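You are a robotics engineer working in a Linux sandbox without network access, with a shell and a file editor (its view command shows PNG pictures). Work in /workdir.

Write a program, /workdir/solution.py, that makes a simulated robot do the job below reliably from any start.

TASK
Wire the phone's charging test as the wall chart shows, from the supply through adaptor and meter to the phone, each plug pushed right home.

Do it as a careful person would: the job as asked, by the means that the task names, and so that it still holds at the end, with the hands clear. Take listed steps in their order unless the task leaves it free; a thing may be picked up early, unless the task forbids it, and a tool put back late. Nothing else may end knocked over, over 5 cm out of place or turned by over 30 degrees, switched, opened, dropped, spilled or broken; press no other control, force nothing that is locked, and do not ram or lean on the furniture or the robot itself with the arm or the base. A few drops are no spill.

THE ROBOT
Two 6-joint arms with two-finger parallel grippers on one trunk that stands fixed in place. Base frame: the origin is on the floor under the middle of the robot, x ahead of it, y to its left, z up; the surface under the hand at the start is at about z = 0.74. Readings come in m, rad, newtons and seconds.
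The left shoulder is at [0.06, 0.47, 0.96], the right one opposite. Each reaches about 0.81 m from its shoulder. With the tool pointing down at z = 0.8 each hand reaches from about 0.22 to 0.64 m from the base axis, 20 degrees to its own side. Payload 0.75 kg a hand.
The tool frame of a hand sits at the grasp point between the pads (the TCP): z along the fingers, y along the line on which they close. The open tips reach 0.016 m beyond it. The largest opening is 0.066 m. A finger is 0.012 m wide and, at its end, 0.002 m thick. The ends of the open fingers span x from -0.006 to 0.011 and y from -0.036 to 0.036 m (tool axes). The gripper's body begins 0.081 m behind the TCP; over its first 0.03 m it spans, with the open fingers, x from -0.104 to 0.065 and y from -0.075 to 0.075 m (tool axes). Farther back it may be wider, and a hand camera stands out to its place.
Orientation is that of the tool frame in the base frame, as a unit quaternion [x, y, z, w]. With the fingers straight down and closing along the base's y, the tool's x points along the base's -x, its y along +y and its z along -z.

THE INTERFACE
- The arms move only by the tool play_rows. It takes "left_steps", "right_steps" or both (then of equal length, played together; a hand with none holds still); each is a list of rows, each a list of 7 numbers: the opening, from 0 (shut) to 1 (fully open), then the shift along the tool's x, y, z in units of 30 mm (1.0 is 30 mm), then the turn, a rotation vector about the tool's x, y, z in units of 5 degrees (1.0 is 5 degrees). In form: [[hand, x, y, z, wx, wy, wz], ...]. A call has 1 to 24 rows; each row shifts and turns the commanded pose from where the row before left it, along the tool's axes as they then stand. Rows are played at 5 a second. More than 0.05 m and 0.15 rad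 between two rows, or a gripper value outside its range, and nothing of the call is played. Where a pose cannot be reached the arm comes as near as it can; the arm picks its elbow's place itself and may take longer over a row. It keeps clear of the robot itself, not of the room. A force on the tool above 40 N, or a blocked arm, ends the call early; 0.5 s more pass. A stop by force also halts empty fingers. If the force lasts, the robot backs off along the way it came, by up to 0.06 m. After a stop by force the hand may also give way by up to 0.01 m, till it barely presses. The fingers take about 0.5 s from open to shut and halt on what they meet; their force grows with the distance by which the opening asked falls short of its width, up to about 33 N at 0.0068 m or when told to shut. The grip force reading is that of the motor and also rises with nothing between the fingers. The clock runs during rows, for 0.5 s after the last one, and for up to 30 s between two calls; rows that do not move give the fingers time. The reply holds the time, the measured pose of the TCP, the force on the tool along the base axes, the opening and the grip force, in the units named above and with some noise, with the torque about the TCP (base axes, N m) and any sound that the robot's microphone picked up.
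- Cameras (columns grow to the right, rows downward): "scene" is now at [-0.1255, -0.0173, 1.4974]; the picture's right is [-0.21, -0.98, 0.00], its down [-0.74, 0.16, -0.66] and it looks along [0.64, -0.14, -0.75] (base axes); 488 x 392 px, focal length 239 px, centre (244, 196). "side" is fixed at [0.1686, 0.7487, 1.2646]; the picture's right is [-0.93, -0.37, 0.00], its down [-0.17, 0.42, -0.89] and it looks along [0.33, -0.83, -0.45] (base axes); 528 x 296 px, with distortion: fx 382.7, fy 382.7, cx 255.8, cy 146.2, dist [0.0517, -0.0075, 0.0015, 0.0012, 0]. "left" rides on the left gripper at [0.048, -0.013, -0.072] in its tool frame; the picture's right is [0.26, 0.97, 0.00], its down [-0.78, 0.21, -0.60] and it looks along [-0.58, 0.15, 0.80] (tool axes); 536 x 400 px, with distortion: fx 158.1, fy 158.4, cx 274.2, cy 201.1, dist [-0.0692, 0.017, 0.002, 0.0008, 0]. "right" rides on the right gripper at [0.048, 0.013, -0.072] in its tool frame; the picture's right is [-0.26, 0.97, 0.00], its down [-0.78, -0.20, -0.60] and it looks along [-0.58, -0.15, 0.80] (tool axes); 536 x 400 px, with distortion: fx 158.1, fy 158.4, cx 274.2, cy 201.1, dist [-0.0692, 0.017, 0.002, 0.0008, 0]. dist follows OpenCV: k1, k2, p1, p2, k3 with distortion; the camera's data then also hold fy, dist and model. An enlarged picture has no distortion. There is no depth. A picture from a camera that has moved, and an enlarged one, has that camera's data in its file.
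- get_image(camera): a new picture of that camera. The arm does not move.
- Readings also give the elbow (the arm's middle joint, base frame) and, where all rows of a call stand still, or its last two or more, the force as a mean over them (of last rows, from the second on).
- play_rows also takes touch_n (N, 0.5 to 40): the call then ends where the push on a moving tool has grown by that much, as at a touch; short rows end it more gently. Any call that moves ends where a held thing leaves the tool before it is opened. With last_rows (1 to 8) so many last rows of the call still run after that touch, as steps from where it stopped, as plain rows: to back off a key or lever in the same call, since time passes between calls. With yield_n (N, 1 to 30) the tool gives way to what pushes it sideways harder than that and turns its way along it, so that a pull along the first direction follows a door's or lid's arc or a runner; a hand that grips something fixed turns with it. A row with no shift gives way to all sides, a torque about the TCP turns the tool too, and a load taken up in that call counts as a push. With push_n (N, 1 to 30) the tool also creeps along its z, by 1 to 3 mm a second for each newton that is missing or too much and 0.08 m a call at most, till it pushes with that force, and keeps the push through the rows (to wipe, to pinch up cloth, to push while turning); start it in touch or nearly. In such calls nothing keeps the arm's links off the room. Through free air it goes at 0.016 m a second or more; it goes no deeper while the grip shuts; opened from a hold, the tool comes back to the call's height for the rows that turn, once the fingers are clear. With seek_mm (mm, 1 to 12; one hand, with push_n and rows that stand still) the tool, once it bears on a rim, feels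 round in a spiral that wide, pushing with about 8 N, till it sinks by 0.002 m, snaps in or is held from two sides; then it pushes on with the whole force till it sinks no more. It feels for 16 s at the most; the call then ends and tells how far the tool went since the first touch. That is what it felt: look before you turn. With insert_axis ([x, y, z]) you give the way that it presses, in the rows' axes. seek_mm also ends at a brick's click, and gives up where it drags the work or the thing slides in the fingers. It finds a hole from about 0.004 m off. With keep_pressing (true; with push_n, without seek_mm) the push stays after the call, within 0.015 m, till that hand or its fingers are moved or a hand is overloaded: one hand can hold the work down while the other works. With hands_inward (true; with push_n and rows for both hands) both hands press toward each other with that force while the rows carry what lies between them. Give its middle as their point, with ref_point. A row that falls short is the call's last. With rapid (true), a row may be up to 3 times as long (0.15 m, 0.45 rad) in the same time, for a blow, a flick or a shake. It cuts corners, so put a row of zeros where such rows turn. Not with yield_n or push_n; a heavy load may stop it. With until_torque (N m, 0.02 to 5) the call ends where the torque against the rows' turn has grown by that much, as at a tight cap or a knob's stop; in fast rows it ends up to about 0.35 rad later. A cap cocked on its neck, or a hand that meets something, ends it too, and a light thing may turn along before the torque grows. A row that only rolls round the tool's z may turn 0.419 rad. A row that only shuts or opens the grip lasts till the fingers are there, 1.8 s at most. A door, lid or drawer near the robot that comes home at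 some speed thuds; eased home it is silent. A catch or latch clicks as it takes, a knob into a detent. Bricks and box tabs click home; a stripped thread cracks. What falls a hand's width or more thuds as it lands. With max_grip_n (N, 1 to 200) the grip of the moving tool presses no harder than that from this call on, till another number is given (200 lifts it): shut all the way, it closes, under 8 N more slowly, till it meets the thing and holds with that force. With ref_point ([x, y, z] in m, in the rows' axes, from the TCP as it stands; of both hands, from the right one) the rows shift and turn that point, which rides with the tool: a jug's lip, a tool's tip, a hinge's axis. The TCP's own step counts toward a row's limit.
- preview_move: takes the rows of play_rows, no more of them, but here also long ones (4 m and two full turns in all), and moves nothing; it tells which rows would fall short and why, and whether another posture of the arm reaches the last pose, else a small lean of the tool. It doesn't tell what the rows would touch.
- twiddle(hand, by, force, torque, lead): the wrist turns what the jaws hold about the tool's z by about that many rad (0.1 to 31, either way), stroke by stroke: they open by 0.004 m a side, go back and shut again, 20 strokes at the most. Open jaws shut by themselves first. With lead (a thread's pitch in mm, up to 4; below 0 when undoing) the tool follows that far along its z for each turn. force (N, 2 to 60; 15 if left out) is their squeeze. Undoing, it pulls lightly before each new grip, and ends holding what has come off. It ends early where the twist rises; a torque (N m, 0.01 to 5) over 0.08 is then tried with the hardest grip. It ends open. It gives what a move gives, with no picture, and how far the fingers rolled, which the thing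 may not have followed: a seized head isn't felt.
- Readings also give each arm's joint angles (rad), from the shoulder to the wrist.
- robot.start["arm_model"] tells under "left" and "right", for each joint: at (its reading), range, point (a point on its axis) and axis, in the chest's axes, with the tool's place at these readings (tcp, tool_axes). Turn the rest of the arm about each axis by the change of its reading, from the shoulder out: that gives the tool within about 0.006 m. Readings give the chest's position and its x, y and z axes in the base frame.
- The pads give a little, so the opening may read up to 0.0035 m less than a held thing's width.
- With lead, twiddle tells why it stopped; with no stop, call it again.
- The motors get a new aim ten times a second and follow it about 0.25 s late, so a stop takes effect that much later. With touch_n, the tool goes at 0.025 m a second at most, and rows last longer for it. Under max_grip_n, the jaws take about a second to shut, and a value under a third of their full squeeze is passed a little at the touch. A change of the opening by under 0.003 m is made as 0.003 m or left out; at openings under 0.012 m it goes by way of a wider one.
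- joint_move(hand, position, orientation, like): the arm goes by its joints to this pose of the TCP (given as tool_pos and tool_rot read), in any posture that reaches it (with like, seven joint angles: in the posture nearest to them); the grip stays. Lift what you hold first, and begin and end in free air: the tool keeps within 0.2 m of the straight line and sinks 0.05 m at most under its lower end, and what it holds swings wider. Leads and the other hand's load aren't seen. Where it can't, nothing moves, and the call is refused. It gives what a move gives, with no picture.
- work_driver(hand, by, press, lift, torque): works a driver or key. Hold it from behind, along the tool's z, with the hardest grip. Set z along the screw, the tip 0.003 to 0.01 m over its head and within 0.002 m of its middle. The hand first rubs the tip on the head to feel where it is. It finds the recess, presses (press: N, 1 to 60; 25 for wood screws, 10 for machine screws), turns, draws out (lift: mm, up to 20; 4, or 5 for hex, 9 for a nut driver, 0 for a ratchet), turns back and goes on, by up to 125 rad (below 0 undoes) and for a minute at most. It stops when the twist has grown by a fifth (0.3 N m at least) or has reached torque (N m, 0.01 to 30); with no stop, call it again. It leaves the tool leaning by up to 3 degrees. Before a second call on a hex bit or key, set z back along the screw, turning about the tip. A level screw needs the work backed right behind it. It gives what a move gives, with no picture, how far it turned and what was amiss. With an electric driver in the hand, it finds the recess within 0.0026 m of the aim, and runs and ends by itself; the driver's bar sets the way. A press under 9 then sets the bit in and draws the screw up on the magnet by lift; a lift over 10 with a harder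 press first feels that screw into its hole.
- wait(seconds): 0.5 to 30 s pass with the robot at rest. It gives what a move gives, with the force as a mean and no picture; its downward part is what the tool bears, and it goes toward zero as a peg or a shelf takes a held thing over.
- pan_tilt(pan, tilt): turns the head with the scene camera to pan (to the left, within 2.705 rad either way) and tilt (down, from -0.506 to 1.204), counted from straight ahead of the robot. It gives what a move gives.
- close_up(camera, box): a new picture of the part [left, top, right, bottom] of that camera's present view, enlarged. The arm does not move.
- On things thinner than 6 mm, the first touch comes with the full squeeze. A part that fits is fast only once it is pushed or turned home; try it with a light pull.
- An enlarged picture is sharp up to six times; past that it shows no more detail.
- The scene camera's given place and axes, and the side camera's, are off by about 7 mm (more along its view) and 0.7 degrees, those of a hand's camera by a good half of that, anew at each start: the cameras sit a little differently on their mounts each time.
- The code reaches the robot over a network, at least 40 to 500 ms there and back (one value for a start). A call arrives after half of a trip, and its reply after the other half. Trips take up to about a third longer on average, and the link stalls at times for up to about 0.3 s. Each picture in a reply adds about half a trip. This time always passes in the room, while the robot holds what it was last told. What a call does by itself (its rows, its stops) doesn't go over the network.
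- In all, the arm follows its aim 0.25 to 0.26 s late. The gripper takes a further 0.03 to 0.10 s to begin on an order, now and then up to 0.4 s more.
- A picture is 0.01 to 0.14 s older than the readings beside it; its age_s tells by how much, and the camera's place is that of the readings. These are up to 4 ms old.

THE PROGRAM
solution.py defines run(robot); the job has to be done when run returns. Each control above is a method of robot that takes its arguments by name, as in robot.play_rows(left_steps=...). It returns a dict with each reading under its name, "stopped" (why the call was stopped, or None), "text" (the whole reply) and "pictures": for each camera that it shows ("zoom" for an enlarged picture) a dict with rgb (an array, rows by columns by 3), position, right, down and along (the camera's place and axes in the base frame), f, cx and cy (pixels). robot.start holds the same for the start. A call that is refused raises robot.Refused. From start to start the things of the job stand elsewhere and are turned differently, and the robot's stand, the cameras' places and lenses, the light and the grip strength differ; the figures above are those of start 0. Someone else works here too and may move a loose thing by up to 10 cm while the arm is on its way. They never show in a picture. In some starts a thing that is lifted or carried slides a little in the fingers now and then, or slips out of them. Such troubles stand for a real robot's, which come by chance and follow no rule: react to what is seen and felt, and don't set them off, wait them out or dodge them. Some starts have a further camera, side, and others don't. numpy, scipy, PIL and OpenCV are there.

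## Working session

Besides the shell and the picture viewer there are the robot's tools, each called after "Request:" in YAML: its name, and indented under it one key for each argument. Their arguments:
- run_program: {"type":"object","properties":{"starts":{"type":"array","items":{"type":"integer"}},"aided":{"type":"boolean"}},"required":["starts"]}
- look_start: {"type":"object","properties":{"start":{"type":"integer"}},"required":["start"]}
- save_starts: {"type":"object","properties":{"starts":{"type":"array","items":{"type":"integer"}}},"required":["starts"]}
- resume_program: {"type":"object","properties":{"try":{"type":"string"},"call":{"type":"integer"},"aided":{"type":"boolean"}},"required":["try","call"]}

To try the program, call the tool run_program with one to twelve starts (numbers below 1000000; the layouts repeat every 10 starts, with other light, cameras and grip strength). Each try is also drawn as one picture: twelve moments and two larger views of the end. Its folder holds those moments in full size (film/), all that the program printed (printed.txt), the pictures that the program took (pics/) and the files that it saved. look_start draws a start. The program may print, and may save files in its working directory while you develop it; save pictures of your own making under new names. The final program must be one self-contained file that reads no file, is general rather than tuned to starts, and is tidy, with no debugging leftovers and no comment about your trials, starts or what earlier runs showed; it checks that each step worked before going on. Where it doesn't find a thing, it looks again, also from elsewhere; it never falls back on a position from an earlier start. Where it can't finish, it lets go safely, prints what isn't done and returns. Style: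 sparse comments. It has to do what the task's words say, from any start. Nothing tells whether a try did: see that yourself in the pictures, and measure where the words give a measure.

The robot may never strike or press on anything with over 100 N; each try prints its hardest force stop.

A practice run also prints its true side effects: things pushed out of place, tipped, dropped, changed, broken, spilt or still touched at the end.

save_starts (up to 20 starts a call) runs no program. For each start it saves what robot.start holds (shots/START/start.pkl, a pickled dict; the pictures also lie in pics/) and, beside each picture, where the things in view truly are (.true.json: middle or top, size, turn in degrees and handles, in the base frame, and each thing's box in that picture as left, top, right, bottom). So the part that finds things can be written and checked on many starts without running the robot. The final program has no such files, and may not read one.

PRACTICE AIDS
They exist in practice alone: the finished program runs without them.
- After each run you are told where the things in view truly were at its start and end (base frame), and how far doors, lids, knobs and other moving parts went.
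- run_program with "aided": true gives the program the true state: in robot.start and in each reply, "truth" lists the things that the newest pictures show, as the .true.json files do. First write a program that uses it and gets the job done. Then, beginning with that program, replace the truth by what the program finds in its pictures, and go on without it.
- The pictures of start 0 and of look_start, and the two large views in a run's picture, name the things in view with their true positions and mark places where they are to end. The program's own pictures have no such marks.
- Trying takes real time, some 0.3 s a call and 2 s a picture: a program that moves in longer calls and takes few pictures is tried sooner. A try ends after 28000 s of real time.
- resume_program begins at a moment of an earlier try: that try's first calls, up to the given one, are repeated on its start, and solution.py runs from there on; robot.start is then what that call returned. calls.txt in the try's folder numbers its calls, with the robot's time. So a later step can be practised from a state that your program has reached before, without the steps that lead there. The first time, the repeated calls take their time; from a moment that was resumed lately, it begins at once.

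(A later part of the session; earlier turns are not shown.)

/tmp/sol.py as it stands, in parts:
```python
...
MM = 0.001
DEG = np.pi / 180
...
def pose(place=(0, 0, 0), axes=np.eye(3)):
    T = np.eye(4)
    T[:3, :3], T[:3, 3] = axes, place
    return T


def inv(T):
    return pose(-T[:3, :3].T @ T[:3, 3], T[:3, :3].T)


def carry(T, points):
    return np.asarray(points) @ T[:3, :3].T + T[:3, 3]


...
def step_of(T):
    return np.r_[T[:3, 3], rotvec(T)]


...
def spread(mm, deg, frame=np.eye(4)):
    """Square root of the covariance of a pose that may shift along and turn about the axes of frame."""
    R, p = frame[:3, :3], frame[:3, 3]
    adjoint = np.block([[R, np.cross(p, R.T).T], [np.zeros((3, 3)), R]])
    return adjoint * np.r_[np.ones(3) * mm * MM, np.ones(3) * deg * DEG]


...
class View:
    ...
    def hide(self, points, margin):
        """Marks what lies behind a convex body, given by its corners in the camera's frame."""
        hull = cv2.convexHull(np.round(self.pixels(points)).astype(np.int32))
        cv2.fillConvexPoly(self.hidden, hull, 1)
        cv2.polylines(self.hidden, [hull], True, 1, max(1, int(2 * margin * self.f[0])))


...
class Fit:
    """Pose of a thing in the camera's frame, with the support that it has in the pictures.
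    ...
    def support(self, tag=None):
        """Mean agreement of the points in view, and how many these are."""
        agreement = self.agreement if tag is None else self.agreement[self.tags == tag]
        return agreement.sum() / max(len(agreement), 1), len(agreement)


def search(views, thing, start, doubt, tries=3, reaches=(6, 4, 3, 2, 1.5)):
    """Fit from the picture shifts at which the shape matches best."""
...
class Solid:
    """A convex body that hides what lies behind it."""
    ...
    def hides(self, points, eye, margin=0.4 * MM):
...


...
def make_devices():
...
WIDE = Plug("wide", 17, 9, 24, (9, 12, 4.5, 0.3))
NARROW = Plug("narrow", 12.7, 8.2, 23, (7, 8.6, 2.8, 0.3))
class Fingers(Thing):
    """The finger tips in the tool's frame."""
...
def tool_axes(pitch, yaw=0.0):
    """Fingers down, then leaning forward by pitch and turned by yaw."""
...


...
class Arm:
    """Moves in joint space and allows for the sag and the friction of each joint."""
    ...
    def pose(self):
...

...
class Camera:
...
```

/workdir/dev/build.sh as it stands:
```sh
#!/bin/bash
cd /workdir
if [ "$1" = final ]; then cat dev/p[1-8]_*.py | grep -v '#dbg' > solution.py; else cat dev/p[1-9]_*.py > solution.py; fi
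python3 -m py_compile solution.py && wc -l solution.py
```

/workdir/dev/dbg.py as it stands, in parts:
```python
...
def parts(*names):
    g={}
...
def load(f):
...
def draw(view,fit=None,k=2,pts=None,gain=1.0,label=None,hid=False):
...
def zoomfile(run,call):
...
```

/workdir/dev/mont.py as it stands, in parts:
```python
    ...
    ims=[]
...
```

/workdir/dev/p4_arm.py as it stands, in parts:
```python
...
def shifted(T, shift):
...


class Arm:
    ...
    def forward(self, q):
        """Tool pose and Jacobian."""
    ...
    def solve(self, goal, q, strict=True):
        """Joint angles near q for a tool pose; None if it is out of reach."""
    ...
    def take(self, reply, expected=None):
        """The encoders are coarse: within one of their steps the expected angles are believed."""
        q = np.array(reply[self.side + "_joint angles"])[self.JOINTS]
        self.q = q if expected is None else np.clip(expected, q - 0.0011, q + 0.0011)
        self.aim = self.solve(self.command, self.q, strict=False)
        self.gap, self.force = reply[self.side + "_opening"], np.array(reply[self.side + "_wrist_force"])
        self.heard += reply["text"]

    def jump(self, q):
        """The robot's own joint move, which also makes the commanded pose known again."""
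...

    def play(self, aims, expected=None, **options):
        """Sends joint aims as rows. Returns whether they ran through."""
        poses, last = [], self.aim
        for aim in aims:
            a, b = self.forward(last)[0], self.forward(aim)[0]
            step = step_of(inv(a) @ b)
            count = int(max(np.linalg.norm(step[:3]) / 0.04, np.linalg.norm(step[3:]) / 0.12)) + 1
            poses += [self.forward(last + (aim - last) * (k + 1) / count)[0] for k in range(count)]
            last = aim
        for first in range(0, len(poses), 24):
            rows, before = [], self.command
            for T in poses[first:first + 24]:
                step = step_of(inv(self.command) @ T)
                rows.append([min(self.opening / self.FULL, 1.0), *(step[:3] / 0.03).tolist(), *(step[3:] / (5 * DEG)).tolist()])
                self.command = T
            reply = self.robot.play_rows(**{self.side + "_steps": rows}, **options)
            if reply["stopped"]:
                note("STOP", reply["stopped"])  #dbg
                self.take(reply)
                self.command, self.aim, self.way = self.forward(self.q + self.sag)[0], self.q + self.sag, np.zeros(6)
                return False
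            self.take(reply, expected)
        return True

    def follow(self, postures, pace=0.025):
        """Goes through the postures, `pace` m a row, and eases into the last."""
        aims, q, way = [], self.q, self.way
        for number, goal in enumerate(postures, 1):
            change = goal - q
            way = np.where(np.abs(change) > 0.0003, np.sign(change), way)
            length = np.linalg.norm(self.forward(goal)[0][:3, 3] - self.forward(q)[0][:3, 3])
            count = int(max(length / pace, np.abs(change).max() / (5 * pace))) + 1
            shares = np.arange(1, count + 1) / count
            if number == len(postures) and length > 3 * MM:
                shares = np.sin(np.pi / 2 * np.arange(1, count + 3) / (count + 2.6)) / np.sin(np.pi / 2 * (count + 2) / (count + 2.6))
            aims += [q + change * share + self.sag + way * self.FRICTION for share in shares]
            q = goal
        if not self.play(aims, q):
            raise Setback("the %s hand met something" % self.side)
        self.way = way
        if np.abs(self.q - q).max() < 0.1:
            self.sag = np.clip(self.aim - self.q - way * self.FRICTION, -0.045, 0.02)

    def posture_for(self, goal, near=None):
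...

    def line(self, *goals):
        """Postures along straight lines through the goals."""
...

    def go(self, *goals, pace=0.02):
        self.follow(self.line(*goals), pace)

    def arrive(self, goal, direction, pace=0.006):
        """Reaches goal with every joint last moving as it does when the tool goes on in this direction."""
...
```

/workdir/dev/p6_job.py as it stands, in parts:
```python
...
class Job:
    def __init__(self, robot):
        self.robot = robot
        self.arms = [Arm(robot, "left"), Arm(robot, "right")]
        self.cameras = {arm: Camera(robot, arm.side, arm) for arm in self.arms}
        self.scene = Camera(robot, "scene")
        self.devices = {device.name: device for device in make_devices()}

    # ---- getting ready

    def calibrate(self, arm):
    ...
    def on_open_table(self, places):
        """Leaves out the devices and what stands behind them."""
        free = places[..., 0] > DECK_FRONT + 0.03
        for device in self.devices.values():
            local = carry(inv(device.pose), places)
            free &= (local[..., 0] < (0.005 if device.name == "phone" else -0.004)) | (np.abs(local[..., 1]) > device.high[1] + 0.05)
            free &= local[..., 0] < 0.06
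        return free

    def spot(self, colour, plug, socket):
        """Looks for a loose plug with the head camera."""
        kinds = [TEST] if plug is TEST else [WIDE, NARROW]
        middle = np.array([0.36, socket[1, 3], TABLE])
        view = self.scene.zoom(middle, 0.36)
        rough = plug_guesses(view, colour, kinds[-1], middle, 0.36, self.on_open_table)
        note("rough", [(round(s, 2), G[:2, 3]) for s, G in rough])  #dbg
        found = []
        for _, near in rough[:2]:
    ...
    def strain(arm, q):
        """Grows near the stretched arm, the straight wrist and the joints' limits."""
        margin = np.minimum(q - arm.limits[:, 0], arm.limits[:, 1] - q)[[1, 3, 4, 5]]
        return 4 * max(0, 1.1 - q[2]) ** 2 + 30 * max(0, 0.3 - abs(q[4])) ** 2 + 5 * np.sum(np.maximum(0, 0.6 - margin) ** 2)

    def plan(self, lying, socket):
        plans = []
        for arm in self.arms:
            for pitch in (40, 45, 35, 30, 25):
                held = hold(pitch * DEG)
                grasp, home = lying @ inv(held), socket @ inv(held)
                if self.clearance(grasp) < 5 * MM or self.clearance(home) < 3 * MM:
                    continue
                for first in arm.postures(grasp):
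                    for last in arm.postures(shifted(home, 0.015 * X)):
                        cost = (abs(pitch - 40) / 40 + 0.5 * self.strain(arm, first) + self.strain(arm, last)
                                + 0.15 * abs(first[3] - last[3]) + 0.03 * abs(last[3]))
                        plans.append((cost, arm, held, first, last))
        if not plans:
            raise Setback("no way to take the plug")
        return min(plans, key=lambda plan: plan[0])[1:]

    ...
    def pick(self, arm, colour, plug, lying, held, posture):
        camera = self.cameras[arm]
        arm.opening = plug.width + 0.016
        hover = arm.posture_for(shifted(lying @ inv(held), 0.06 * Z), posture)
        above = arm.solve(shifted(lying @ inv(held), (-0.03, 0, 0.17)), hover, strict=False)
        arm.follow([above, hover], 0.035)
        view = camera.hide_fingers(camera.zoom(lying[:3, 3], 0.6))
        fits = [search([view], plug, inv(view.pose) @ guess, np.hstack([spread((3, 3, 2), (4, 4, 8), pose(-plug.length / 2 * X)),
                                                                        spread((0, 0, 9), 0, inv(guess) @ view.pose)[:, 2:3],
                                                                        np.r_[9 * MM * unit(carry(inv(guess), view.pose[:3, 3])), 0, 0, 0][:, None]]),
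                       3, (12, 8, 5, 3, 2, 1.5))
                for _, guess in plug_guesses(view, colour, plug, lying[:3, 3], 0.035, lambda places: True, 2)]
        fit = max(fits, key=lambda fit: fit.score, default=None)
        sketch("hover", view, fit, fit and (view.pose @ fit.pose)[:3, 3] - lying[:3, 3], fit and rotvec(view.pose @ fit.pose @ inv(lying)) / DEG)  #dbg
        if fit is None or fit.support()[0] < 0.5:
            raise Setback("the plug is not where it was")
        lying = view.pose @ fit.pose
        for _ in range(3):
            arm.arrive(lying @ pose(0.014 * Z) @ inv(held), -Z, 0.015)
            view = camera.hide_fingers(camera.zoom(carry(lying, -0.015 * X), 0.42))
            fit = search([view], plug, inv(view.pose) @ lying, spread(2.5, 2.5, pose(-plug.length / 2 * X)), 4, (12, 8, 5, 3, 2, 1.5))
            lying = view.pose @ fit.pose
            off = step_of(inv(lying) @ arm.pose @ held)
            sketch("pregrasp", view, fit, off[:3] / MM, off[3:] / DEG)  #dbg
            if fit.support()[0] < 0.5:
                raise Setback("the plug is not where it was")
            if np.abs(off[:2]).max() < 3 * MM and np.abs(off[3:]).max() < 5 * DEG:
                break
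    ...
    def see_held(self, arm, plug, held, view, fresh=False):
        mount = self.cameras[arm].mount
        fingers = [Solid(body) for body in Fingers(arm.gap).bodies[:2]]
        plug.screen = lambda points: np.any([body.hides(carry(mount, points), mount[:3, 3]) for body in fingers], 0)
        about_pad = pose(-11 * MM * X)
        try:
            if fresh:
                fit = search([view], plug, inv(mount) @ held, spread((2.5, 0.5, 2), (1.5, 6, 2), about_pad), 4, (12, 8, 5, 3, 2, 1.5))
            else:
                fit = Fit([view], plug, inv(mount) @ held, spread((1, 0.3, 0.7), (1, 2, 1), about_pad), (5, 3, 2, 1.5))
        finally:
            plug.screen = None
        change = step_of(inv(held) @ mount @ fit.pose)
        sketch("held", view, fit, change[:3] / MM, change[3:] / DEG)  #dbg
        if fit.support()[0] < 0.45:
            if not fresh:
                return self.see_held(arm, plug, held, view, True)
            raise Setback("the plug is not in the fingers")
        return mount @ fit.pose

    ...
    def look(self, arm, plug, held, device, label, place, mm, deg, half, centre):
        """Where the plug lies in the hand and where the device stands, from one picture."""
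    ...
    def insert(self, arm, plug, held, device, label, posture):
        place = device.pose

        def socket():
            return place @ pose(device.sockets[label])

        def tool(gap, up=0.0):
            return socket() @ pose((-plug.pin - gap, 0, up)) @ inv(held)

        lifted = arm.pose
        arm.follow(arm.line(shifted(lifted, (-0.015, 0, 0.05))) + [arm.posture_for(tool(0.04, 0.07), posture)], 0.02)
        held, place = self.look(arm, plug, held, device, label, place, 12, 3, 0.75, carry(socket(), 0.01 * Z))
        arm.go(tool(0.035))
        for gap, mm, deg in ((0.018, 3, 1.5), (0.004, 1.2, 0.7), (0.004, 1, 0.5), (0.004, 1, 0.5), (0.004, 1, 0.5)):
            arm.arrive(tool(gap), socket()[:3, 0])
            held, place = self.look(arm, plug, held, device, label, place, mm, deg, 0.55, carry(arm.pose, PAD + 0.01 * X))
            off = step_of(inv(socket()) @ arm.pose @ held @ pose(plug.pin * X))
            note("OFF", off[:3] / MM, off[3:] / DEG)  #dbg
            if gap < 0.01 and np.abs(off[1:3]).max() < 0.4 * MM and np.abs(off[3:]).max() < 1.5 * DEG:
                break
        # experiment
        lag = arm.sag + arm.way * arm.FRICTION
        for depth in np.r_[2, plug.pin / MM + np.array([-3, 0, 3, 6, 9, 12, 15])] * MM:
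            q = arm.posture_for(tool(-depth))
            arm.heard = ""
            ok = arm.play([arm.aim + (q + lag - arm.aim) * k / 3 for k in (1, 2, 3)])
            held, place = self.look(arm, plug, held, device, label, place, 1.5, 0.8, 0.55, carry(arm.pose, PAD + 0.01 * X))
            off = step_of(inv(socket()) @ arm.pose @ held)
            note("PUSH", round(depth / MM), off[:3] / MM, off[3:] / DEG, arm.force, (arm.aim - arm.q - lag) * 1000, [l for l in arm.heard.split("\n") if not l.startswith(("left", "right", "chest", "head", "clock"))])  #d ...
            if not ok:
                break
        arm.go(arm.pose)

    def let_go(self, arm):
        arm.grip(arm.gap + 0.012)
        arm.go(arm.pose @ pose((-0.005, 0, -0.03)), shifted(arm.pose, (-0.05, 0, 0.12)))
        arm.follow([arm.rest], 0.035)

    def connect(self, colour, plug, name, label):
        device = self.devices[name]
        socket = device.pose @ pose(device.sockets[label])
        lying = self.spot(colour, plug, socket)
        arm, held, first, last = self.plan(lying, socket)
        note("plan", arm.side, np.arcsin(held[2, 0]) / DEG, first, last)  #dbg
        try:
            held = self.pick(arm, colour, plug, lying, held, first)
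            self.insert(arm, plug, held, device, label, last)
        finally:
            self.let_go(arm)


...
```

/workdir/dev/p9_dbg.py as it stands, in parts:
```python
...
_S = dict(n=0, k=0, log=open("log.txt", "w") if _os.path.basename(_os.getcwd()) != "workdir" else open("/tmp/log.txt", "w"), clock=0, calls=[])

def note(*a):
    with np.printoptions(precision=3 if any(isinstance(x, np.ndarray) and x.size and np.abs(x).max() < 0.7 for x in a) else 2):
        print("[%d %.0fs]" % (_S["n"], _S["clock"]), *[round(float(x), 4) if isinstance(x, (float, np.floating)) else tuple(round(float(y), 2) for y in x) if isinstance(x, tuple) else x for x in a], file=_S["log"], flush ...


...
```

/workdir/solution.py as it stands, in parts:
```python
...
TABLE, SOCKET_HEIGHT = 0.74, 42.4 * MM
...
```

View /tmp/m.png

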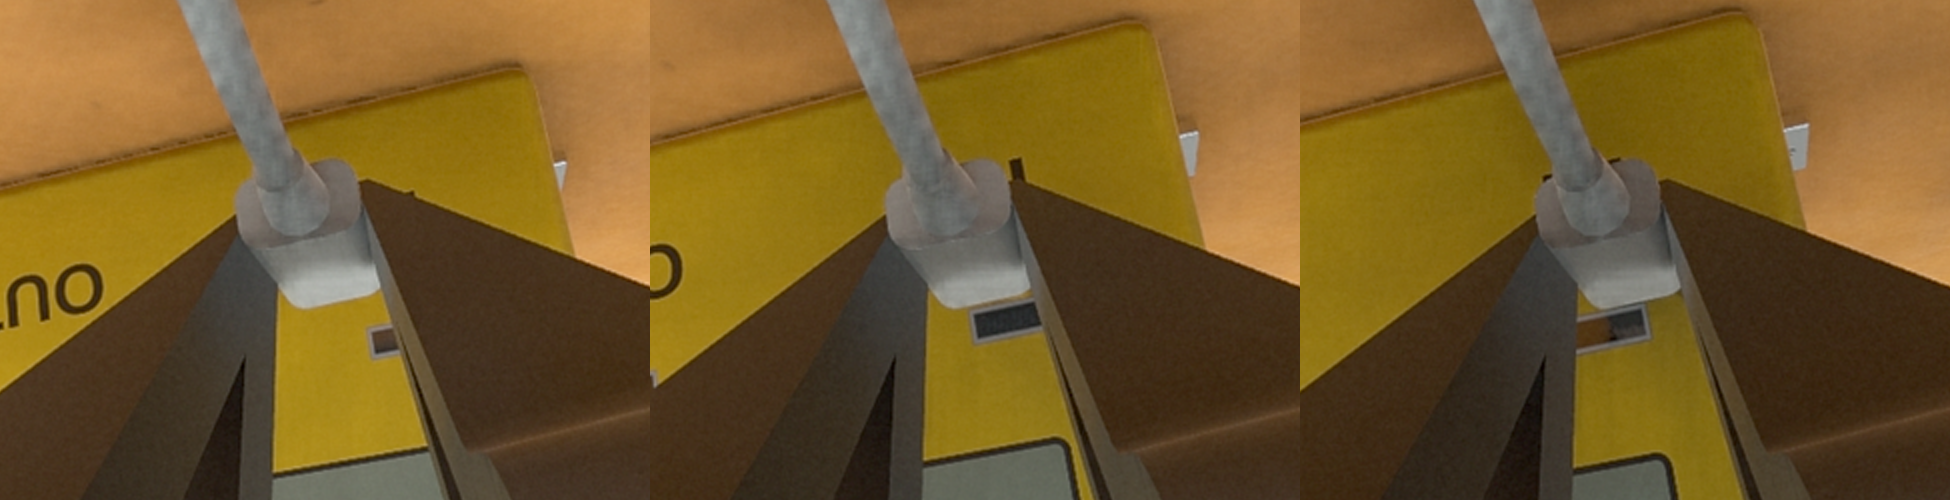

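```bash
cd /workdir; cat > dev/t3.py <<'E'
from dbg import *
g=parts(1,2,3,4,5); g['note']=g['sketch']=lambda *a:None; globals().update(g)
run='runs/012_start11'
st=pickle.load(open('shots/11/start.pkl','rb'))
class R: start=st
arm=Arm(R,'right'); cam=Camera(R,'right',arm)
v=View(load(zoomfile(run,15)))
fit=search([v],Fingers(0.0392),inv(cam.mount),spread(4,0.4,cam.mount),8,(12,8,5,3,2,1.5)); print(fit.support(),fit.state,step_of(cam.mount),step_of(inv(fit.pose)))
mount=inv(fit.pose)
PAD=MM*np.array([3.7,0,15.5])
def hold(pitch):
    axes=tool_axes(pitch); return inv(pose(-11*MM*X-axes@PAD,axes))
dev={d.name:d for d in make_devices()}
ims=[]
for c,plug,gap,name,label in ((126,WIDE,.0159,'adaptor','OUT'),(132,WIDE,.0159,'adaptor','OUT'),(165,NARROW,.0114,'meter','IN'),(171,NARROW,.0114,'meter','IN'),(181,NARROW,.0114,'meter','IN'),(183,NARROW,.0114,'meter','IN')):
    v=View(load(zoomfile(run,c)))
    fingers=[Solid(b) for b in Fingers(gap).bodies[:2]]
    plug.screen=lambda p: np.any([b.hides(carry(mount,p),mount[:3,3]) for b in fingers],0)
    h=hold(40*DEG)
    f=search([v],plug,inv(mount)@h,spread((6,2,4),(3,6,3),pose(-11*MM*X)),4,(12,8,5,3,2,1.5))
    for b in Fingers(gap).bodies: v.hide(carry(inv(mount),b),0.006)
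    for part in (plug.body,plug.sleeve,plug.cord,plug.metal): v.hide(carry(f.pose,part.corners),0.004)
    d=dev[name]; S=pose(d.sockets[label])
    guess=f.pose@pose((plug.pin+0.005)*X)@inv(S)
    f2=search([v],d,guess,spread(6,3,S),8,(10,8,5,3,2,1.5))
    f2=Fit([v],d,f2.pose,spread(6,3,S),(3,2,1.5))
    s=step_of(inv(h)@mount@f.pose); o=step_of(inv(f2.pose@S)@f.pose@pose(plug.pin*X))
    print(c,v.f,'held',np.round(f.support(),2),s[:3]/MM,s[3:]/DEG,'\n   dev',np.round(f2.support(),2),o[:3]/MM,o[3:]/DEG,'sd',np.sqrt(np.sum((np.linalg.inv(spread(1000,1/DEG,S))@f2.doubt)**2,1))*[1e3,1e3,1e3,57,57,57])
    ims.append(draw(v,[f,f2],2,gain=1.4))
cv2.imwrite('/tmp/m.png',np.hstack([ims[1],ims[3]]))
E
python3 dev/t3.py
```

```text
(np.float64(0.8521752298882972), 138) [0.5819 1.0413 0.3308 0.5667 0.5614 0.0979] [ 0.0481  0.0128 -0.0727 -0.4483 -0.5815  1.7586] [ 0.0527  0.0116 -0.0712 -0.4475 -0.588   1.7583]
126 [462.4 462.4] held [ 0.9 93. ] [ 1.7314 -0.2002 -1.0836] [ 0.2639  0.3753 -0.1706] 
   dev [ 0.73 75.  ] [-4.6183 -0.2246  0.3992] [-0.5053 -2.4829 -0.6981] sd [0.3079 0.2496 0.0933 0.2346 0.4834 0.6347]
132 [462.4 462.4] held [ 0.89 93.  ] [ 0.7814 -0.4069  1.9413] [ 1.0565 -9.7347 -0.9862] 
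   dev [ 0.76 69.  ] [-0.3582  1.5269  0.1058] [ 0.2555 -4.7889  0.2163] sd [0.2786 0.1686 0.1092 0.2199 0.314  0.3898]
165 [462.4 462.4] held [ 0.9 79. ] [ 3.8278 -0.347  -1.2998] [ 0.0483 -0.5452 -0.758 ] 
   dev [ 0.54 66.  ] [-20.4599  -6.1887  -1.4026] [-0.7042  4.0161 -0.2689] sd [0.5859 0.1565 0.177  0.2347 0.6075 0.3454]
171 [462.4 462.4] held [ 0.8 83. ] [3.0842 0.3628 0.0196] [ 0.921  -2.9342  0.7961] 
   dev [ 0.63 92.  ] [-6.3868 -0.1846 -1.3248] [ 0.4903 -2.6903  0.0352] sd [0.3765 0.0817 0.1051 0.0968 0.4318 0.2186]
181 [462.4 462.4] held [ 0.84 81.  ] [ 3.0521  0.2871 -0.2117] [ 0.4545 -2.4506  0.659 ] 
   dev [ 0.7 79. ] [ 0.3103  5.8357 -3.3684] [ 0.5573 -4.2173  1.2372] sd [0.3164 0.0884 0.0962 0.1059 0.3219 0.2822]
183 [462.4 462.4] held [ 0.88 78.  ] [ 3.5034 -0.3048 -1.2852] [ 0.8539 -0.3161 -0.6841] 
   dev [ 0.71 80.  ] [ 0.6835  6.1372 -5.7701] [ 0.7697 -1.9184  0.1389] sd [0.3502 0.0947 0.0984 0.1105 0.3367 0.3082]
```

View /tmp/m.png

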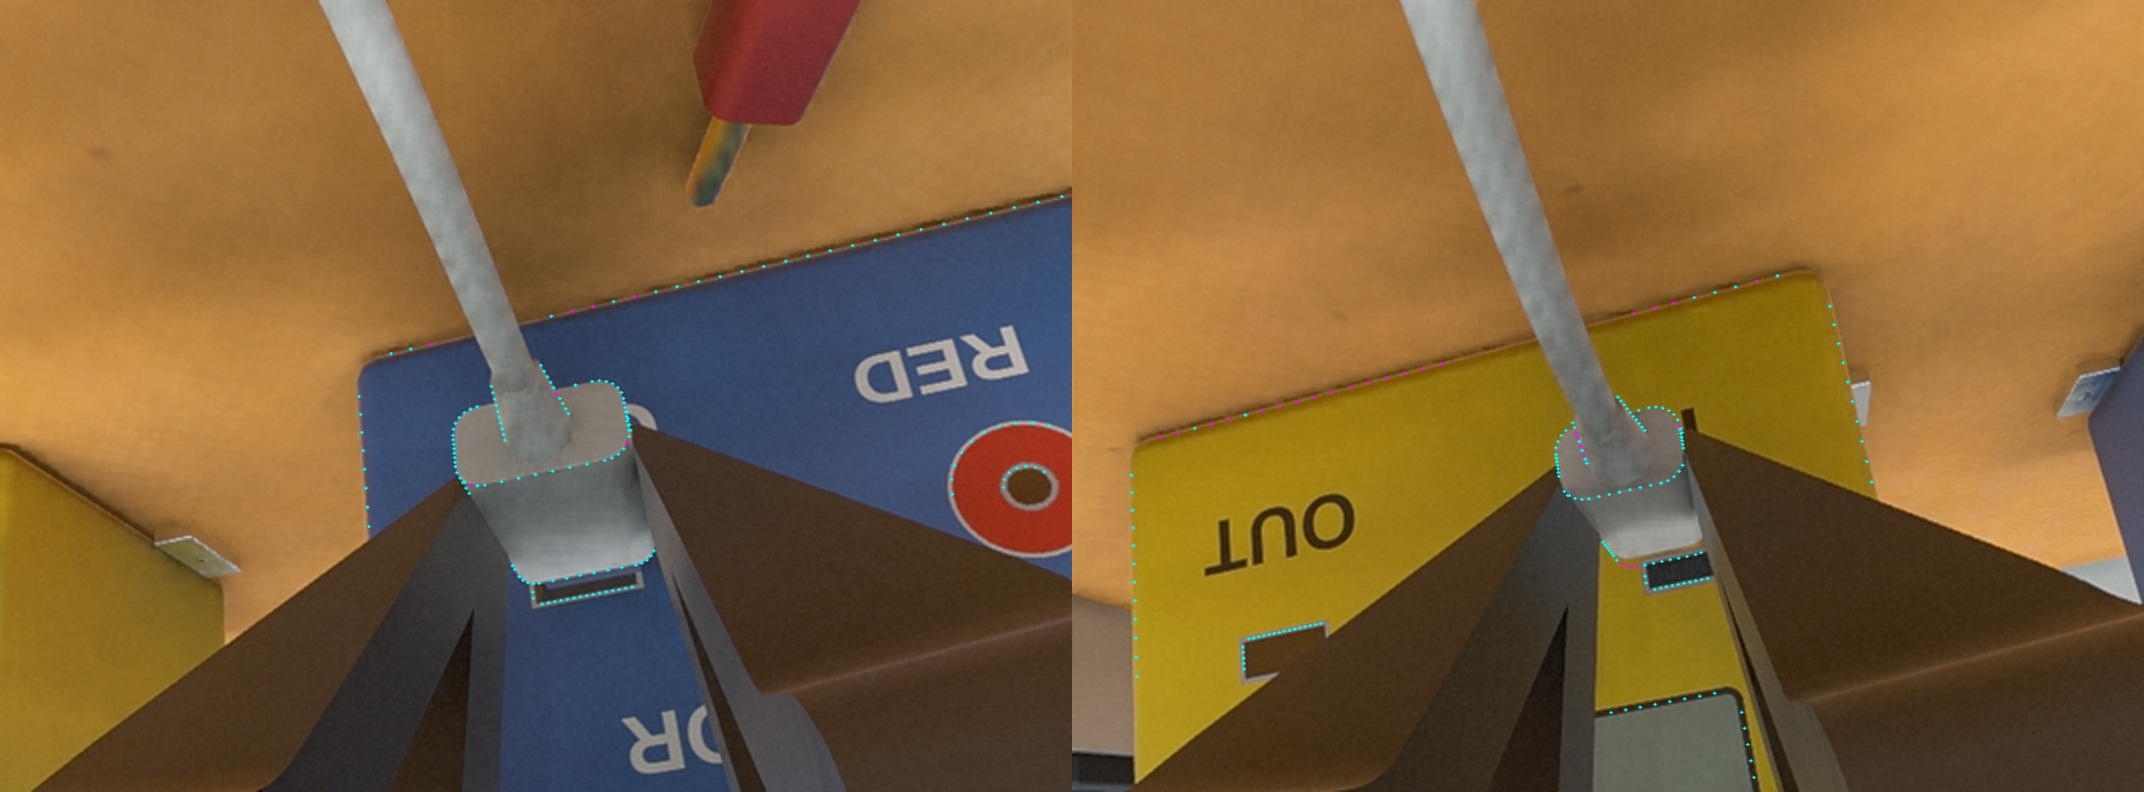

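```bash
cd /workdir; python3 - <<'E'
p='dev/p4_arm.py'; s=open(p).read()
s=s.replace('''        self.heard += reply["text"]
''','''        self.heard += reply["text"]
        record(self, reply, q, expected)  #dbg
''')
s=s.replace('''                self.take(reply)
                self.command, self.aim, self.way = self.forward(self.q + self.sag)[0], self.q + self.sag, np.zeros(6)
                return False
''','''                self.command = pose(reply[self.side + "_tool_pos"], Rotation.from_quat(reply[self.side + "_tool_rot"]).as_matrix())
                self.take(reply)
                self.way = np.zeros(6)
                return False
''')
s=s.replace("self.sag = np.clip(self.aim - self.q - way * self.FRICTION, -0.045, 0.02)","self.sag = np.clip(self.aim - self.q - way * self.FRICTION, -0.08, 0.08)")
s=s.replace('''    def go(self, *goals, pace=0.02):
''','''    def sweep(self, q, *places):
        """Postures that take the tool by way of these places to posture q, the wrist's joints turning evenly."""
        corners = np.array([self.pose[:3, 3], *places, self.forward(q)[0][:3, 3]])
        along = np.r_[0, np.cumsum(np.linalg.norm(np.diff(corners, axis=0), axis=1) + 1e-6)]
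        count = int(max(along[-1] / 0.03, np.abs(q - self.q).max() / 0.15)) + 1
        postures = []
        for share in np.arange(1, count + 1) / count:
            place = [np.interp(share * along[-1], along, column) for column in corners.T]
            posture = self.q + (q - self.q) * share
            for _ in range(8):
                T, J = self.forward(posture)
                posture[:3] += np.linalg.solve(J[:3, :3].T @ J[:3, :3] + 1e-4 * np.eye(3), J[:3, :3].T @ (place - T[:3, 3]))
            postures.append(posture)
        return postures

    def go(self, *goals, pace=0.02):
''')
open(p,'w').write(s)

p='dev/p6_job.py'; s=open(p).read()
s=s.replace('''        self.devices = {device.name: device for device in make_devices()}
''','''        self.devices = {device.name: device for device in make_devices()}
        self.bias = {arm: np.eye(4) for arm in self.arms}
        self.plugged = []
''')
s=s.replace('''            free &= local[..., 0] < 0.06
        return free
''','''            free &= local[..., 0] < 0.06
        eye = self.scene.pose[:3, 3]
        raised = places + (eye - places) * (TABLE + SOCKET_HEIGHT - places[..., 2:]) / (eye[2] - places[..., 2:])
        for _, _, name, label in self.plugged:
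            local = carry(inv(self.socket(name, label)), raised)
            free &= (local[..., 0] < -0.045) | (np.abs(local[..., 1]) > 0.012)
        return free

    def socket(self, name, label):
        return self.devices[name].pose @ pose(self.devices[name].sockets[label])
''')
s=s.replace('''            for pitch in (40, 45, 35, 30, 25):
''','''            for pitch in (40, 45, 35, 50, 30, 25):
''')
s=s.replace('''                for first in arm.postures(grasp):
                    for last in arm.postures(shifted(home, 0.015 * X)):
                        cost =''','''                for first in arm.postures(self.bias[arm] @ grasp):
                    for last in arm.postures(self.bias[arm] @ shifted(home, 0.015 * X)):
                        if first[4] * last[4] < 0:
                            continue
                        cost =''')
s=s.replace("30 * max(0, 0.3 - abs(q[4])) ** 2","20 * max(0, 0.4 - abs(q[4])) ** 2")
s=s.replace('''        hover = arm.posture_for(shifted(lying @ inv(held), 0.06 * Z), posture)
        above = arm.solve(shifted(lying @ inv(held), (-0.03, 0, 0.17)), hover, strict=False)
        arm.follow([above, hover], 0.035)
''','''        spotted, lying = lying, self.bias[arm] @ lying
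        hover = arm.posture_for(shifted(lying @ inv(held), 0.06 * Z), posture)
        arm.jump(np.r_[arm.rest[:3], hover[3:]])
        arm.follow(arm.sweep(hover, arm.forward(hover)[0][:3, 3] + (-0.04, 0, 0.14)), 0.035)
''')
s=s.replace('''        lying = view.pose @ fit.pose
        for _ in range(3):
''','''        lying = view.pose @ fit.pose
        arm.go(lying @ pose(0.03 * Z) @ inv(held))
        for _ in range(3):
''')
s=s.replace('''        place = device.pose

        def socket():''','''        place = self.bias[arm] @ device.pose

        def socket():''')
s=s.replace('''        lifted = arm.pose
        arm.follow(arm.line(shifted(lifted, (-0.015, 0, 0.05))) + [arm.posture_for(tool(0.04, 0.07), posture)], 0.02)
''','''        arm.follow(arm.sweep(arm.posture_for(tool(0.04, 0.07), posture), arm.pose[:3, 3] + (-0.015, 0, 0.05)), 0.02)
''')
s=s.replace('''        arm.go(tool(0.035))
''','''        self.bias[arm] = place @ inv(device.pose)
        arm.go(tool(0.035))
''')
a=s.index("        # experiment"); b=s.index("    def let_go")
s=s[:a]+"        experiment(self, arm, plug, held, device, label, place)\n\n"+s[b:]
s=s.replace("        arm.follow([arm.rest], 0.035)\n","        arm.follow([np.r_[arm.rest[:3], arm.q[3:]]], 0.035)\n")
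s=s.replace('''            self.insert(arm, plug, held, device, label, last)
''','''            self.insert(arm, plug, held, device, label, last)
            self.plugged.append((colour, plug, name, label))
''')
s=s.replace('''            else:
                fit = Fit([view], plug, inv(mount) @ held, spread((1, 0.3, 0.7), (1, 2, 1), about_pad), (5, 3, 2, 1.5))
''','''            else:
                doubt = np.hstack([spread((0.7, 0.2, 0.4), (0.5, 0.5, 0.5), about_pad), spread(0, 2, about_pad)[:, 4:5]])
                fit = max((Fit([view], plug, inv(mount) @ held, doubt, reaches) for reaches in ((1.5, 1.2, 1.2), (6, 4, 2, 1.2))),
                          key=lambda fit: fit.score)
''')
open(p,'w').write(s)

p='dev/p9_dbg.py'; s=open(p).read()
s=s.replace('("left", "right", "chest", "head", "clock"))]','("left", "right", "chest", "head", "clock", "stops so far"))]')
s=s.replace('''def note(*a):
    with np.printoptions(precision=3 if any(isinstance(x, np.ndarray) and x.size and np.abs(x).max() < 0.7 for x in a) else 2):
        print("[%d %.0fs]" % (_S["n"], _S["clock"]), *[round(float(x), 4) if isinstance(x, (float, np.floating)) else tuple(round(float(y), 2) for y in x) if isinstance(x, tuple) else x for x in a], file=_S["log"], flush=True)
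''','''def _fmt(x):
    if isinstance(x, (float, np.floating)):
        return "%.3g" % x
    if isinstance(x, np.ndarray) and x.dtype.kind == "f":
        big = np.abs(x).max() if x.size else 0
        return "[" + " ".join(("%.1f" if big > 3.5 else "%.2f" if big > 0.8 else "%.3f") % v for v in x.ravel()) + "]"
    if isinstance(x, (tuple, list)):
        return "(" + " ".join(_fmt(v) for v in x) + ")"
    return str(x)


def note(*a):
    print("[%d]" % _S["n"], *[_fmt(x) for x in a], file=_S["log"], flush=True)


def record(arm, reply, q, expected):
    _S["calls"].append(dict(n=_S["n"], side=arm.side, aim=arm.aim, q=q, expected=expected, way=arm.way, sag=arm.sag, command=arm.command, stopped=reply["stopped"],
                            **{k: np.array(reply[arm.side + "_" + k]) for k in ("wrist_force", "wrist_torque", "tool_pos", "tool_rot", "opening")}))
    _pk.dump(_S["calls"], open("moves.pkl", "wb"))
''')
open(p,'w').write(s)
E
cat > dev/x1.py <<'E'


def experiment(self, arm, plug, held, device, label, place):
    rng = np.random.default_rng(1)
    S = place @ pose(device.sockets[label])
    axis = S[:3, 0]
    def tool(gap, y=0, z=0):
        return place @ pose(device.sockets[label]) @ pose((-plug.pin - gap, y, z)) @ inv(held)
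    def measure():
        h, p = self.look(arm, plug, held, device, label, place, 1.5, 0.3, 0.55, carry(arm.pose, PAD + 0.01 * X))
        return h, p
    if (device.name, label) in (("supply", "-"), ("meter", "IN")):
        sag = arm.sag.copy()
        for profile in ("ease", "steps", "big", "dither"):
            errs = []
            for k in range(7):
                y, z = rng.uniform(-1.5, 1.5, 2) * MM
                goal = tool(0.007, y, z)
                q = arm.posture_for(goal)
                rate = np.linalg.solve(arm.forward(q)[1], np.r_[axis, 0, 0, 0]); way = np.sign(rate)
                back = way * np.maximum(np.abs(rate) * 8 * MM, 1.5 * arm.FRICTION)
                F = way * arm.FRICTION
                if profile == "ease":
                    aims = [q + sag - back - F] * 2 + [q + sag + F - back * s for s in (0.7, 0.4, 0.2, 0.05, 0)]
                elif profile == "steps":
                    aims = [q + sag - back - F] * 2 + [q + sag + F - back * s for s in (0.8, 0.4, 0)]
                elif profile == "big":
                    aims = [q + sag - back - F] * 3 + [q + sag + F]
                else:
                    aims = [q + sag - (back + F) * s for s in (1, 1, -0.8, -0.8, 0.6, 0.6, -0.5, -0.5, 0.4, 0.4, -0.3, -0.3, 0.2, 0.2, 0)]
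                arm.play(aims)
                h, p = measure()
                e = step_of(inv(p @ pose(device.sockets[label])) @ arm.pose @ held @ pose(plug.pin * X))
                errs.append(e[:3] / MM - np.array([-7, y / MM, z / MM]))
                note("ARR", profile, errs[-1], (arm.q - q) * 1000)
            note("STAT", profile, np.mean(errs, 0), np.std(errs, 0, ddof=1))
    for attempt in range(6):
        arm.arrive(tool(0.002), axis)
        held, place = self.look(arm, plug, held, device, label, place, 1, 0.3, 0.55, carry(arm.pose, PAD + 0.01 * X))
        off = step_of(inv(place @ pose(device.sockets[label])) @ arm.pose @ held @ pose(plug.pin * X))
        note("OFF", off[:3] / MM, off[3:] / DEG)
        if np.abs(off[1:3]).max() > 0.7 * MM:
            continue
        lag = arm.sag + arm.way * arm.FRICTION
        q = arm.posture_for(tool(-0.003))
        arm.play([arm.aim + (q + lag - arm.aim) * k / 2 for k in (1, 2)])
        held, place = self.look(arm, plug, held, device, label, place, 1.5, 0.3, 0.55, carry(arm.pose, PAD + 0.01 * X))
        off = step_of(inv(place @ pose(device.sockets[label])) @ arm.pose @ held @ pose(plug.pin * X))
        note("ENTER", off[:3] / MM, off[3:] / DEG, arm.force)
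        if off[0] > 1.5 * MM:
            break
    else:
        return
    for F in (0, 0, 6, 10, 14, 18, 22, 26, 29):
        depth = min(off[0] + (0.005 if F == 0 else 0.002), plug.pin + 0.001)
        T = tool(-depth)
        q = arm.posture_for(T)
        J = arm.forward(q)[1]
        lever = carry(T, held[:3, 3]) - T[:3, 3]
        push = J.T @ np.r_[F * axis, np.cross(lever, F * axis)] / arm.STIFFNESS
        ok = arm.play([arm.aim + (q + lag + push - arm.aim) * k / 2 for k in (1, 2, 2, 2)])
        held, place = self.look(arm, plug, held, device, label, place, 1.5, 0.3, 0.55, carry(arm.pose, PAD + 0.01 * X))
        off = step_of(inv(place @ pose(device.sockets[label])) @ arm.pose @ held @ pose(plug.pin * X))
        note("PUSH", F, off[:3] / MM, off[3:] / DEG, arm.force)
        if not ok:
            break
    arm.play([arm.q + arm.sag] * 2)


WIRING = [WIRING[k] for k in (0, 1, 4, 5)]
E
dev/build.sh; cat dev/x1.py >> solution.py
```

```text
1126 solution.py
```

Request:
run_program:
  starts: [11]

```text
start 11: the program ran to its end; ended at 427 s after 318 calls; force stops 2, the hardest at 40 N; side effects: none; picture: runs/013_start11/film.png
truly, at the start (base frame, m): black lead middle [0.273, 0.124, 0.743]; black test plug middle [0.392, 0.148, 0.745], turned -98.0 degrees; black test plug middle [0.381, 0.069, 0.745], turned -98.0 degrees; red lead middle [0.361, -0.029, 0.743]; red test plug middle [0.464, 0.036, 0.745], turned -76.0 degrees; red test plug middle [0.483, -0.041, 0.745], turned -76.0 degrees; white lead middle [0.325, -0.245, 0.742]; white wide plug middle [0.424, -0.179, 0.744], turned -76.0 degrees; white narrow plug middle [0.443, -0.257, 0.744], turned -76.0 degrees; green lead middle [0.322, -0.383, 0.742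]; green wide plug middle [0.43, -0.335, 0.744], turned -85.0 degrees; green narrow plug middle [0.436, -0.414, 0.744], turned -85.0 degrees
truly, at the end (base frame, m): black lead middle [0.411, 0.113, 0.761]; black test plug middle [0.519, 0.193, 0.782], turned -90.0 degrees; black test plug middle [0.519, 0.03, 0.782], turned -91.0 degrees; red lead middle [0.361, -0.029, 0.743]; red test plug middle [0.464, 0.036, 0.745], turned -76.0 degrees; red test plug middle [0.483, -0.041, 0.745], turned -76.0 degrees; white lead middle [0.397, -0.137, 0.742]; white wide plug middle [0.508, -0.074, 0.744], turned -80.0 degrees; white narrow plug middle [0.508, -0.187, 0.744], turned -90.0 degrees; green lead middle [0.322, -0.383, 0.742]; green wide plug middle [0.43, -0.335, 0.744], turned -85.0 degrees; green narrow plug middle [0.436, -0.414, 0.744], turned -85.0 degrees
```

```bash
cd /workdir; grep -E '=====|plan|STAT|OFF|ENTER|PUSH|TEXT|hover|pregr' runs/013_start11/log.txt | cut -c1-170
```

```text
[16] ===== black test supply -
[19] plan left 40 [1.03 0.59 2.04 -1.53 0.53 2.29] [0.71 0.64 1.74 -1.16 0.47 1.70]
[23] #9 hover (0.931 127) [0.014 0.019 -0.002] [3.9 -1.2 -1.1]
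[26] #10 pregrasp (0.871 128) [0.8 1.7 12.5] [0.89 -0.15 -0.48]
[35] OFF [-19.8 0.6 -2.4] [0.76 1.59 0.35]
[37] OFF [-4.2 0.8 -0.5] [-0.034 -0.548 -0.275]
[39] OFF [-4.3 0.3 0.3] [-0.132 -0.001 -0.081]
[53] STAT ease [-0.644 -0.126 -0.254] [0.405 0.510 0.383]
[67] STAT steps [-0.666 0.505 0.035] [0.419 0.591 0.379]
[81] STAT big [-0.077 0.609 -0.272] [0.97 0.98 0.97]
[95] STAT dither [-0.187 -0.454 -0.322] [0.75 0.78 1.17]
[97] OFF [-2.61 -1.12 -1.40] [0.086 0.075 -0.250]
[99] OFF [-2.23 0.50 0.28] [-0.082 -0.270 0.263]
[101] ENTER [2.86 0.05 -0.10] [-0.278 -0.145 -0.235] [-7.3 6.6 3.7]
[103] PUSH 0 [4.8 -0.4 0.1] [-0.61 -1.38 0.64] [-15.8 9.5 9.5]
[105] PUSH 0 [5.9 -0.2 0.2] [-0.29 -1.62 0.44] [-14.3 7.9 8.2]
[107] PUSH 6 [10.8 0.1 0.4] [0.51 -0.47 -0.98] [-13.2 5.7 -0.1]
[109] PUSH 10 [15.1 0.1 0.3] [0.99 -0.43 -1.47] [-20.4 7.1 0.6]
[110] TEXT (heard: snap)
[111] PUSH 14 [16.7 0.0 0.3] [1.14 -0.70 -1.80] [-30.1 8.9 2.7]
[112] TEXT (stopped in row 4 (left hand): the force on the tool passed its limit at 40 N (the readings are from after the stop); the commanded pose is now the measured on
[113] PUSH 18 [16.9 -0.1 0.3] [1.56 -1.22 -1.48] [-2.30 1.60 2.90]
[118] ===== black test adaptor -
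[121] plan left 45 [0.95 0.64 2.03 0.59 -0.30 -0.44] [0.93 0.97 1.13 2.20 -0.79 -1.64]
[125] #95 hover (0.828 129) [0.006 -0.011 0.003] [-0.33 -2.62 -1.87]
[128] #96 pregrasp (0.897 128) [1.3 -3.6 14.8] [1.09 -1.07 -0.47]
[130] #97 pregrasp (0.876 129) [0.6 0.4 13.8] [0.107 0.159 0.213]
[139] OFF [-21.5 -0.7 -2.3] [-0.39 1.59 -0.99]
[141] OFF [-3.5 -0.9 -0.2] [-0.166 0.078 0.098]
[143] OFF [-4.5 0.2 -0.4] [0.251 0.171 0.042]
[145] OFF [-1.51 0.47 -0.31] [-0.038 0.052 -0.138]
[147] ENTER [3.8 0.3 -0.3] [-0.020 -0.236 -0.082] [-7.1 10.6 4.5]
[149] PUSH 0 [6.1 0.1 -0.3] [-0.284 -0.185 0.668] [-14.8 17.7 6.8]
[151] PUSH 0 [10.8 0.2 -0.3] [-0.020 -0.080 0.602] [-11.6 13.2 4.1]
[153] PUSH 6 [13.0 0.2 -0.3] [0.785 -0.487 -0.188] [-17.8 11.7 3.1]
[154] TEXT (heard: snap)
[155] PUSH 10 [17.4 0.2 -0.3] [1.45 -0.48 -0.89] [-25.6 15.6 2.1]
[157] PUSH 14 [17.7 -0.3 -0.5] [1.79 1.00 -0.79] [-28.2 8.1 0.2]
[158] TEXT (stopped in row 3 (left hand): the force on the tool passed its limit at 40 N (the readings are from after the stop); the commanded pose is now the measured on
[159] PUSH 18 [21.3 -0.2 2.5] [1.88 -1.55 -0.81] [-4.4 6.0 1.8]
[164] ===== white wide adaptor OUT
[167] plan right 40 [0.85 0.55 2.15 -1.98 0.41 2.49] [0.88 0.83 1.34 -0.89 0.70 1.51]
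[171] #125 hover (0.96 126) [0.001 0.018 0.002] [-3.0 -1.8 6.9]
[174] #126 pregrasp (0.957 125) [1.2 -3.9 16.0] [0.164 -0.474 -0.103]
[176] #127 pregrasp (0.917 133) [-0.3 0.6 13.6] [-0.521 0.203 0.298]
[185] OFF [-15.9 -3.9 1.4] [-0.43 1.24 -0.19]
[187] OFF [-3.45 0.13 0.48] [-0.035 0.229 -0.111]
[189] OFF [-3.8 0.4 -0.7] [0.131 -0.029 -0.309]
[191] OFF [-3.5 -0.8 0.6] [-0.039 0.170 -0.067]
[193] OFF [-4.3 0.8 0.3] [-0.143 -0.040 0.192]
[195] OFF [-2.25 0.13 -0.23] [-0.016 -0.051 -0.092]
[197] ENTER [0.44 2.72 -0.80] [-0.045 0.349 -0.055] [-8.9 -11.3 4.0]
[199] OFF [-0.98 -1.88 -0.83] [0.153 -0.080 0.018]
[201] OFF [-3.10 1.50 -1.13] [-0.188 0.085 -0.112]
[203] OFF [-1.64 -0.32 0.14] [-0.015 -0.167 0.212]
[205] ENTER [0.47 1.53 0.04] [-0.260 0.346 0.064] [-9.2 -12.5 4.3]
[207] OFF [-2.51 0.25 1.08] [-0.006 0.088 -0.196]
[209] OFF [-1.30 0.45 0.09] [0.067 -0.203 0.156]
[211] ENTER [0.74 1.08 0.11] [0.017 0.137 0.129] [-8.4 -10.2 3.8]
[215] ===== white narrow meter IN
[218] plan right 40 [0.80 0.63 1.92 -1.25 0.76 2.21] [0.72 0.65 1.68 -1.17 0.49 1.58]
[222] #161 hover (0.935 123) [-0.019 0.003 -0.012] [1.67 0.81 0.51]
[225] #162 pregrasp (0.921 131) [5.0 -5.6 16.2] [0.698 -0.469 -0.319]
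[227] #163 pregrasp (0.89 131) [0.4 -0.7 12.6] [0.405 -0.076 -0.028]
[236] OFF [-14.3 -5.3 3.6] [-0.20 1.22 0.80]
[238] OFF [-4.7 0.5 -0.3] [-0.02 0.07 -0.89]
[240] OFF [-4.1 1.0 -0.5] [-0.055 0.388 -0.058]
[242] OFF [-3.16 -1.06 0.81] [-0.150 0.213 0.105]
[244] OFF [-4.1 -0.2 -0.2] [0.080 0.200 0.008]
[258] STAT ease [0.245 -0.783 -0.437] [0.424 0.186 0.383]
[272] STAT steps [0.68 -0.90 -0.45] [0.326 0.786 0.358]
[286] STAT big [1.26 -1.19 -0.73] [0.637 0.676 0.548]
[300] STAT dither [1.70 -0.37 -0.19] [0.53 0.58 0.96]
[302] OFF [-1.56 -0.34 -0.85] [0.081 0.244 -0.223]
[304] OFF [-1.36 0.30 0.95] [-0.129 -0.575 0.128]
[306] OFF [-2.85 1.03 -0.42] [-0.011 0.295 0.033]
[308] OFF [-2.18 -0.32 -0.71] [-0.112 0.266 0.025]
[310] OFF [-1.24 -0.34 0.75] [0.159 -0.485 -0.081]
[312] OFF [-2.60 0.24 -0.60] [-0.336 0.438 0.328]
[314] ENTER [1.45 1.52 0.06] [0.268 0.138 0.032] [-10.0 -9.1 6.8]
```

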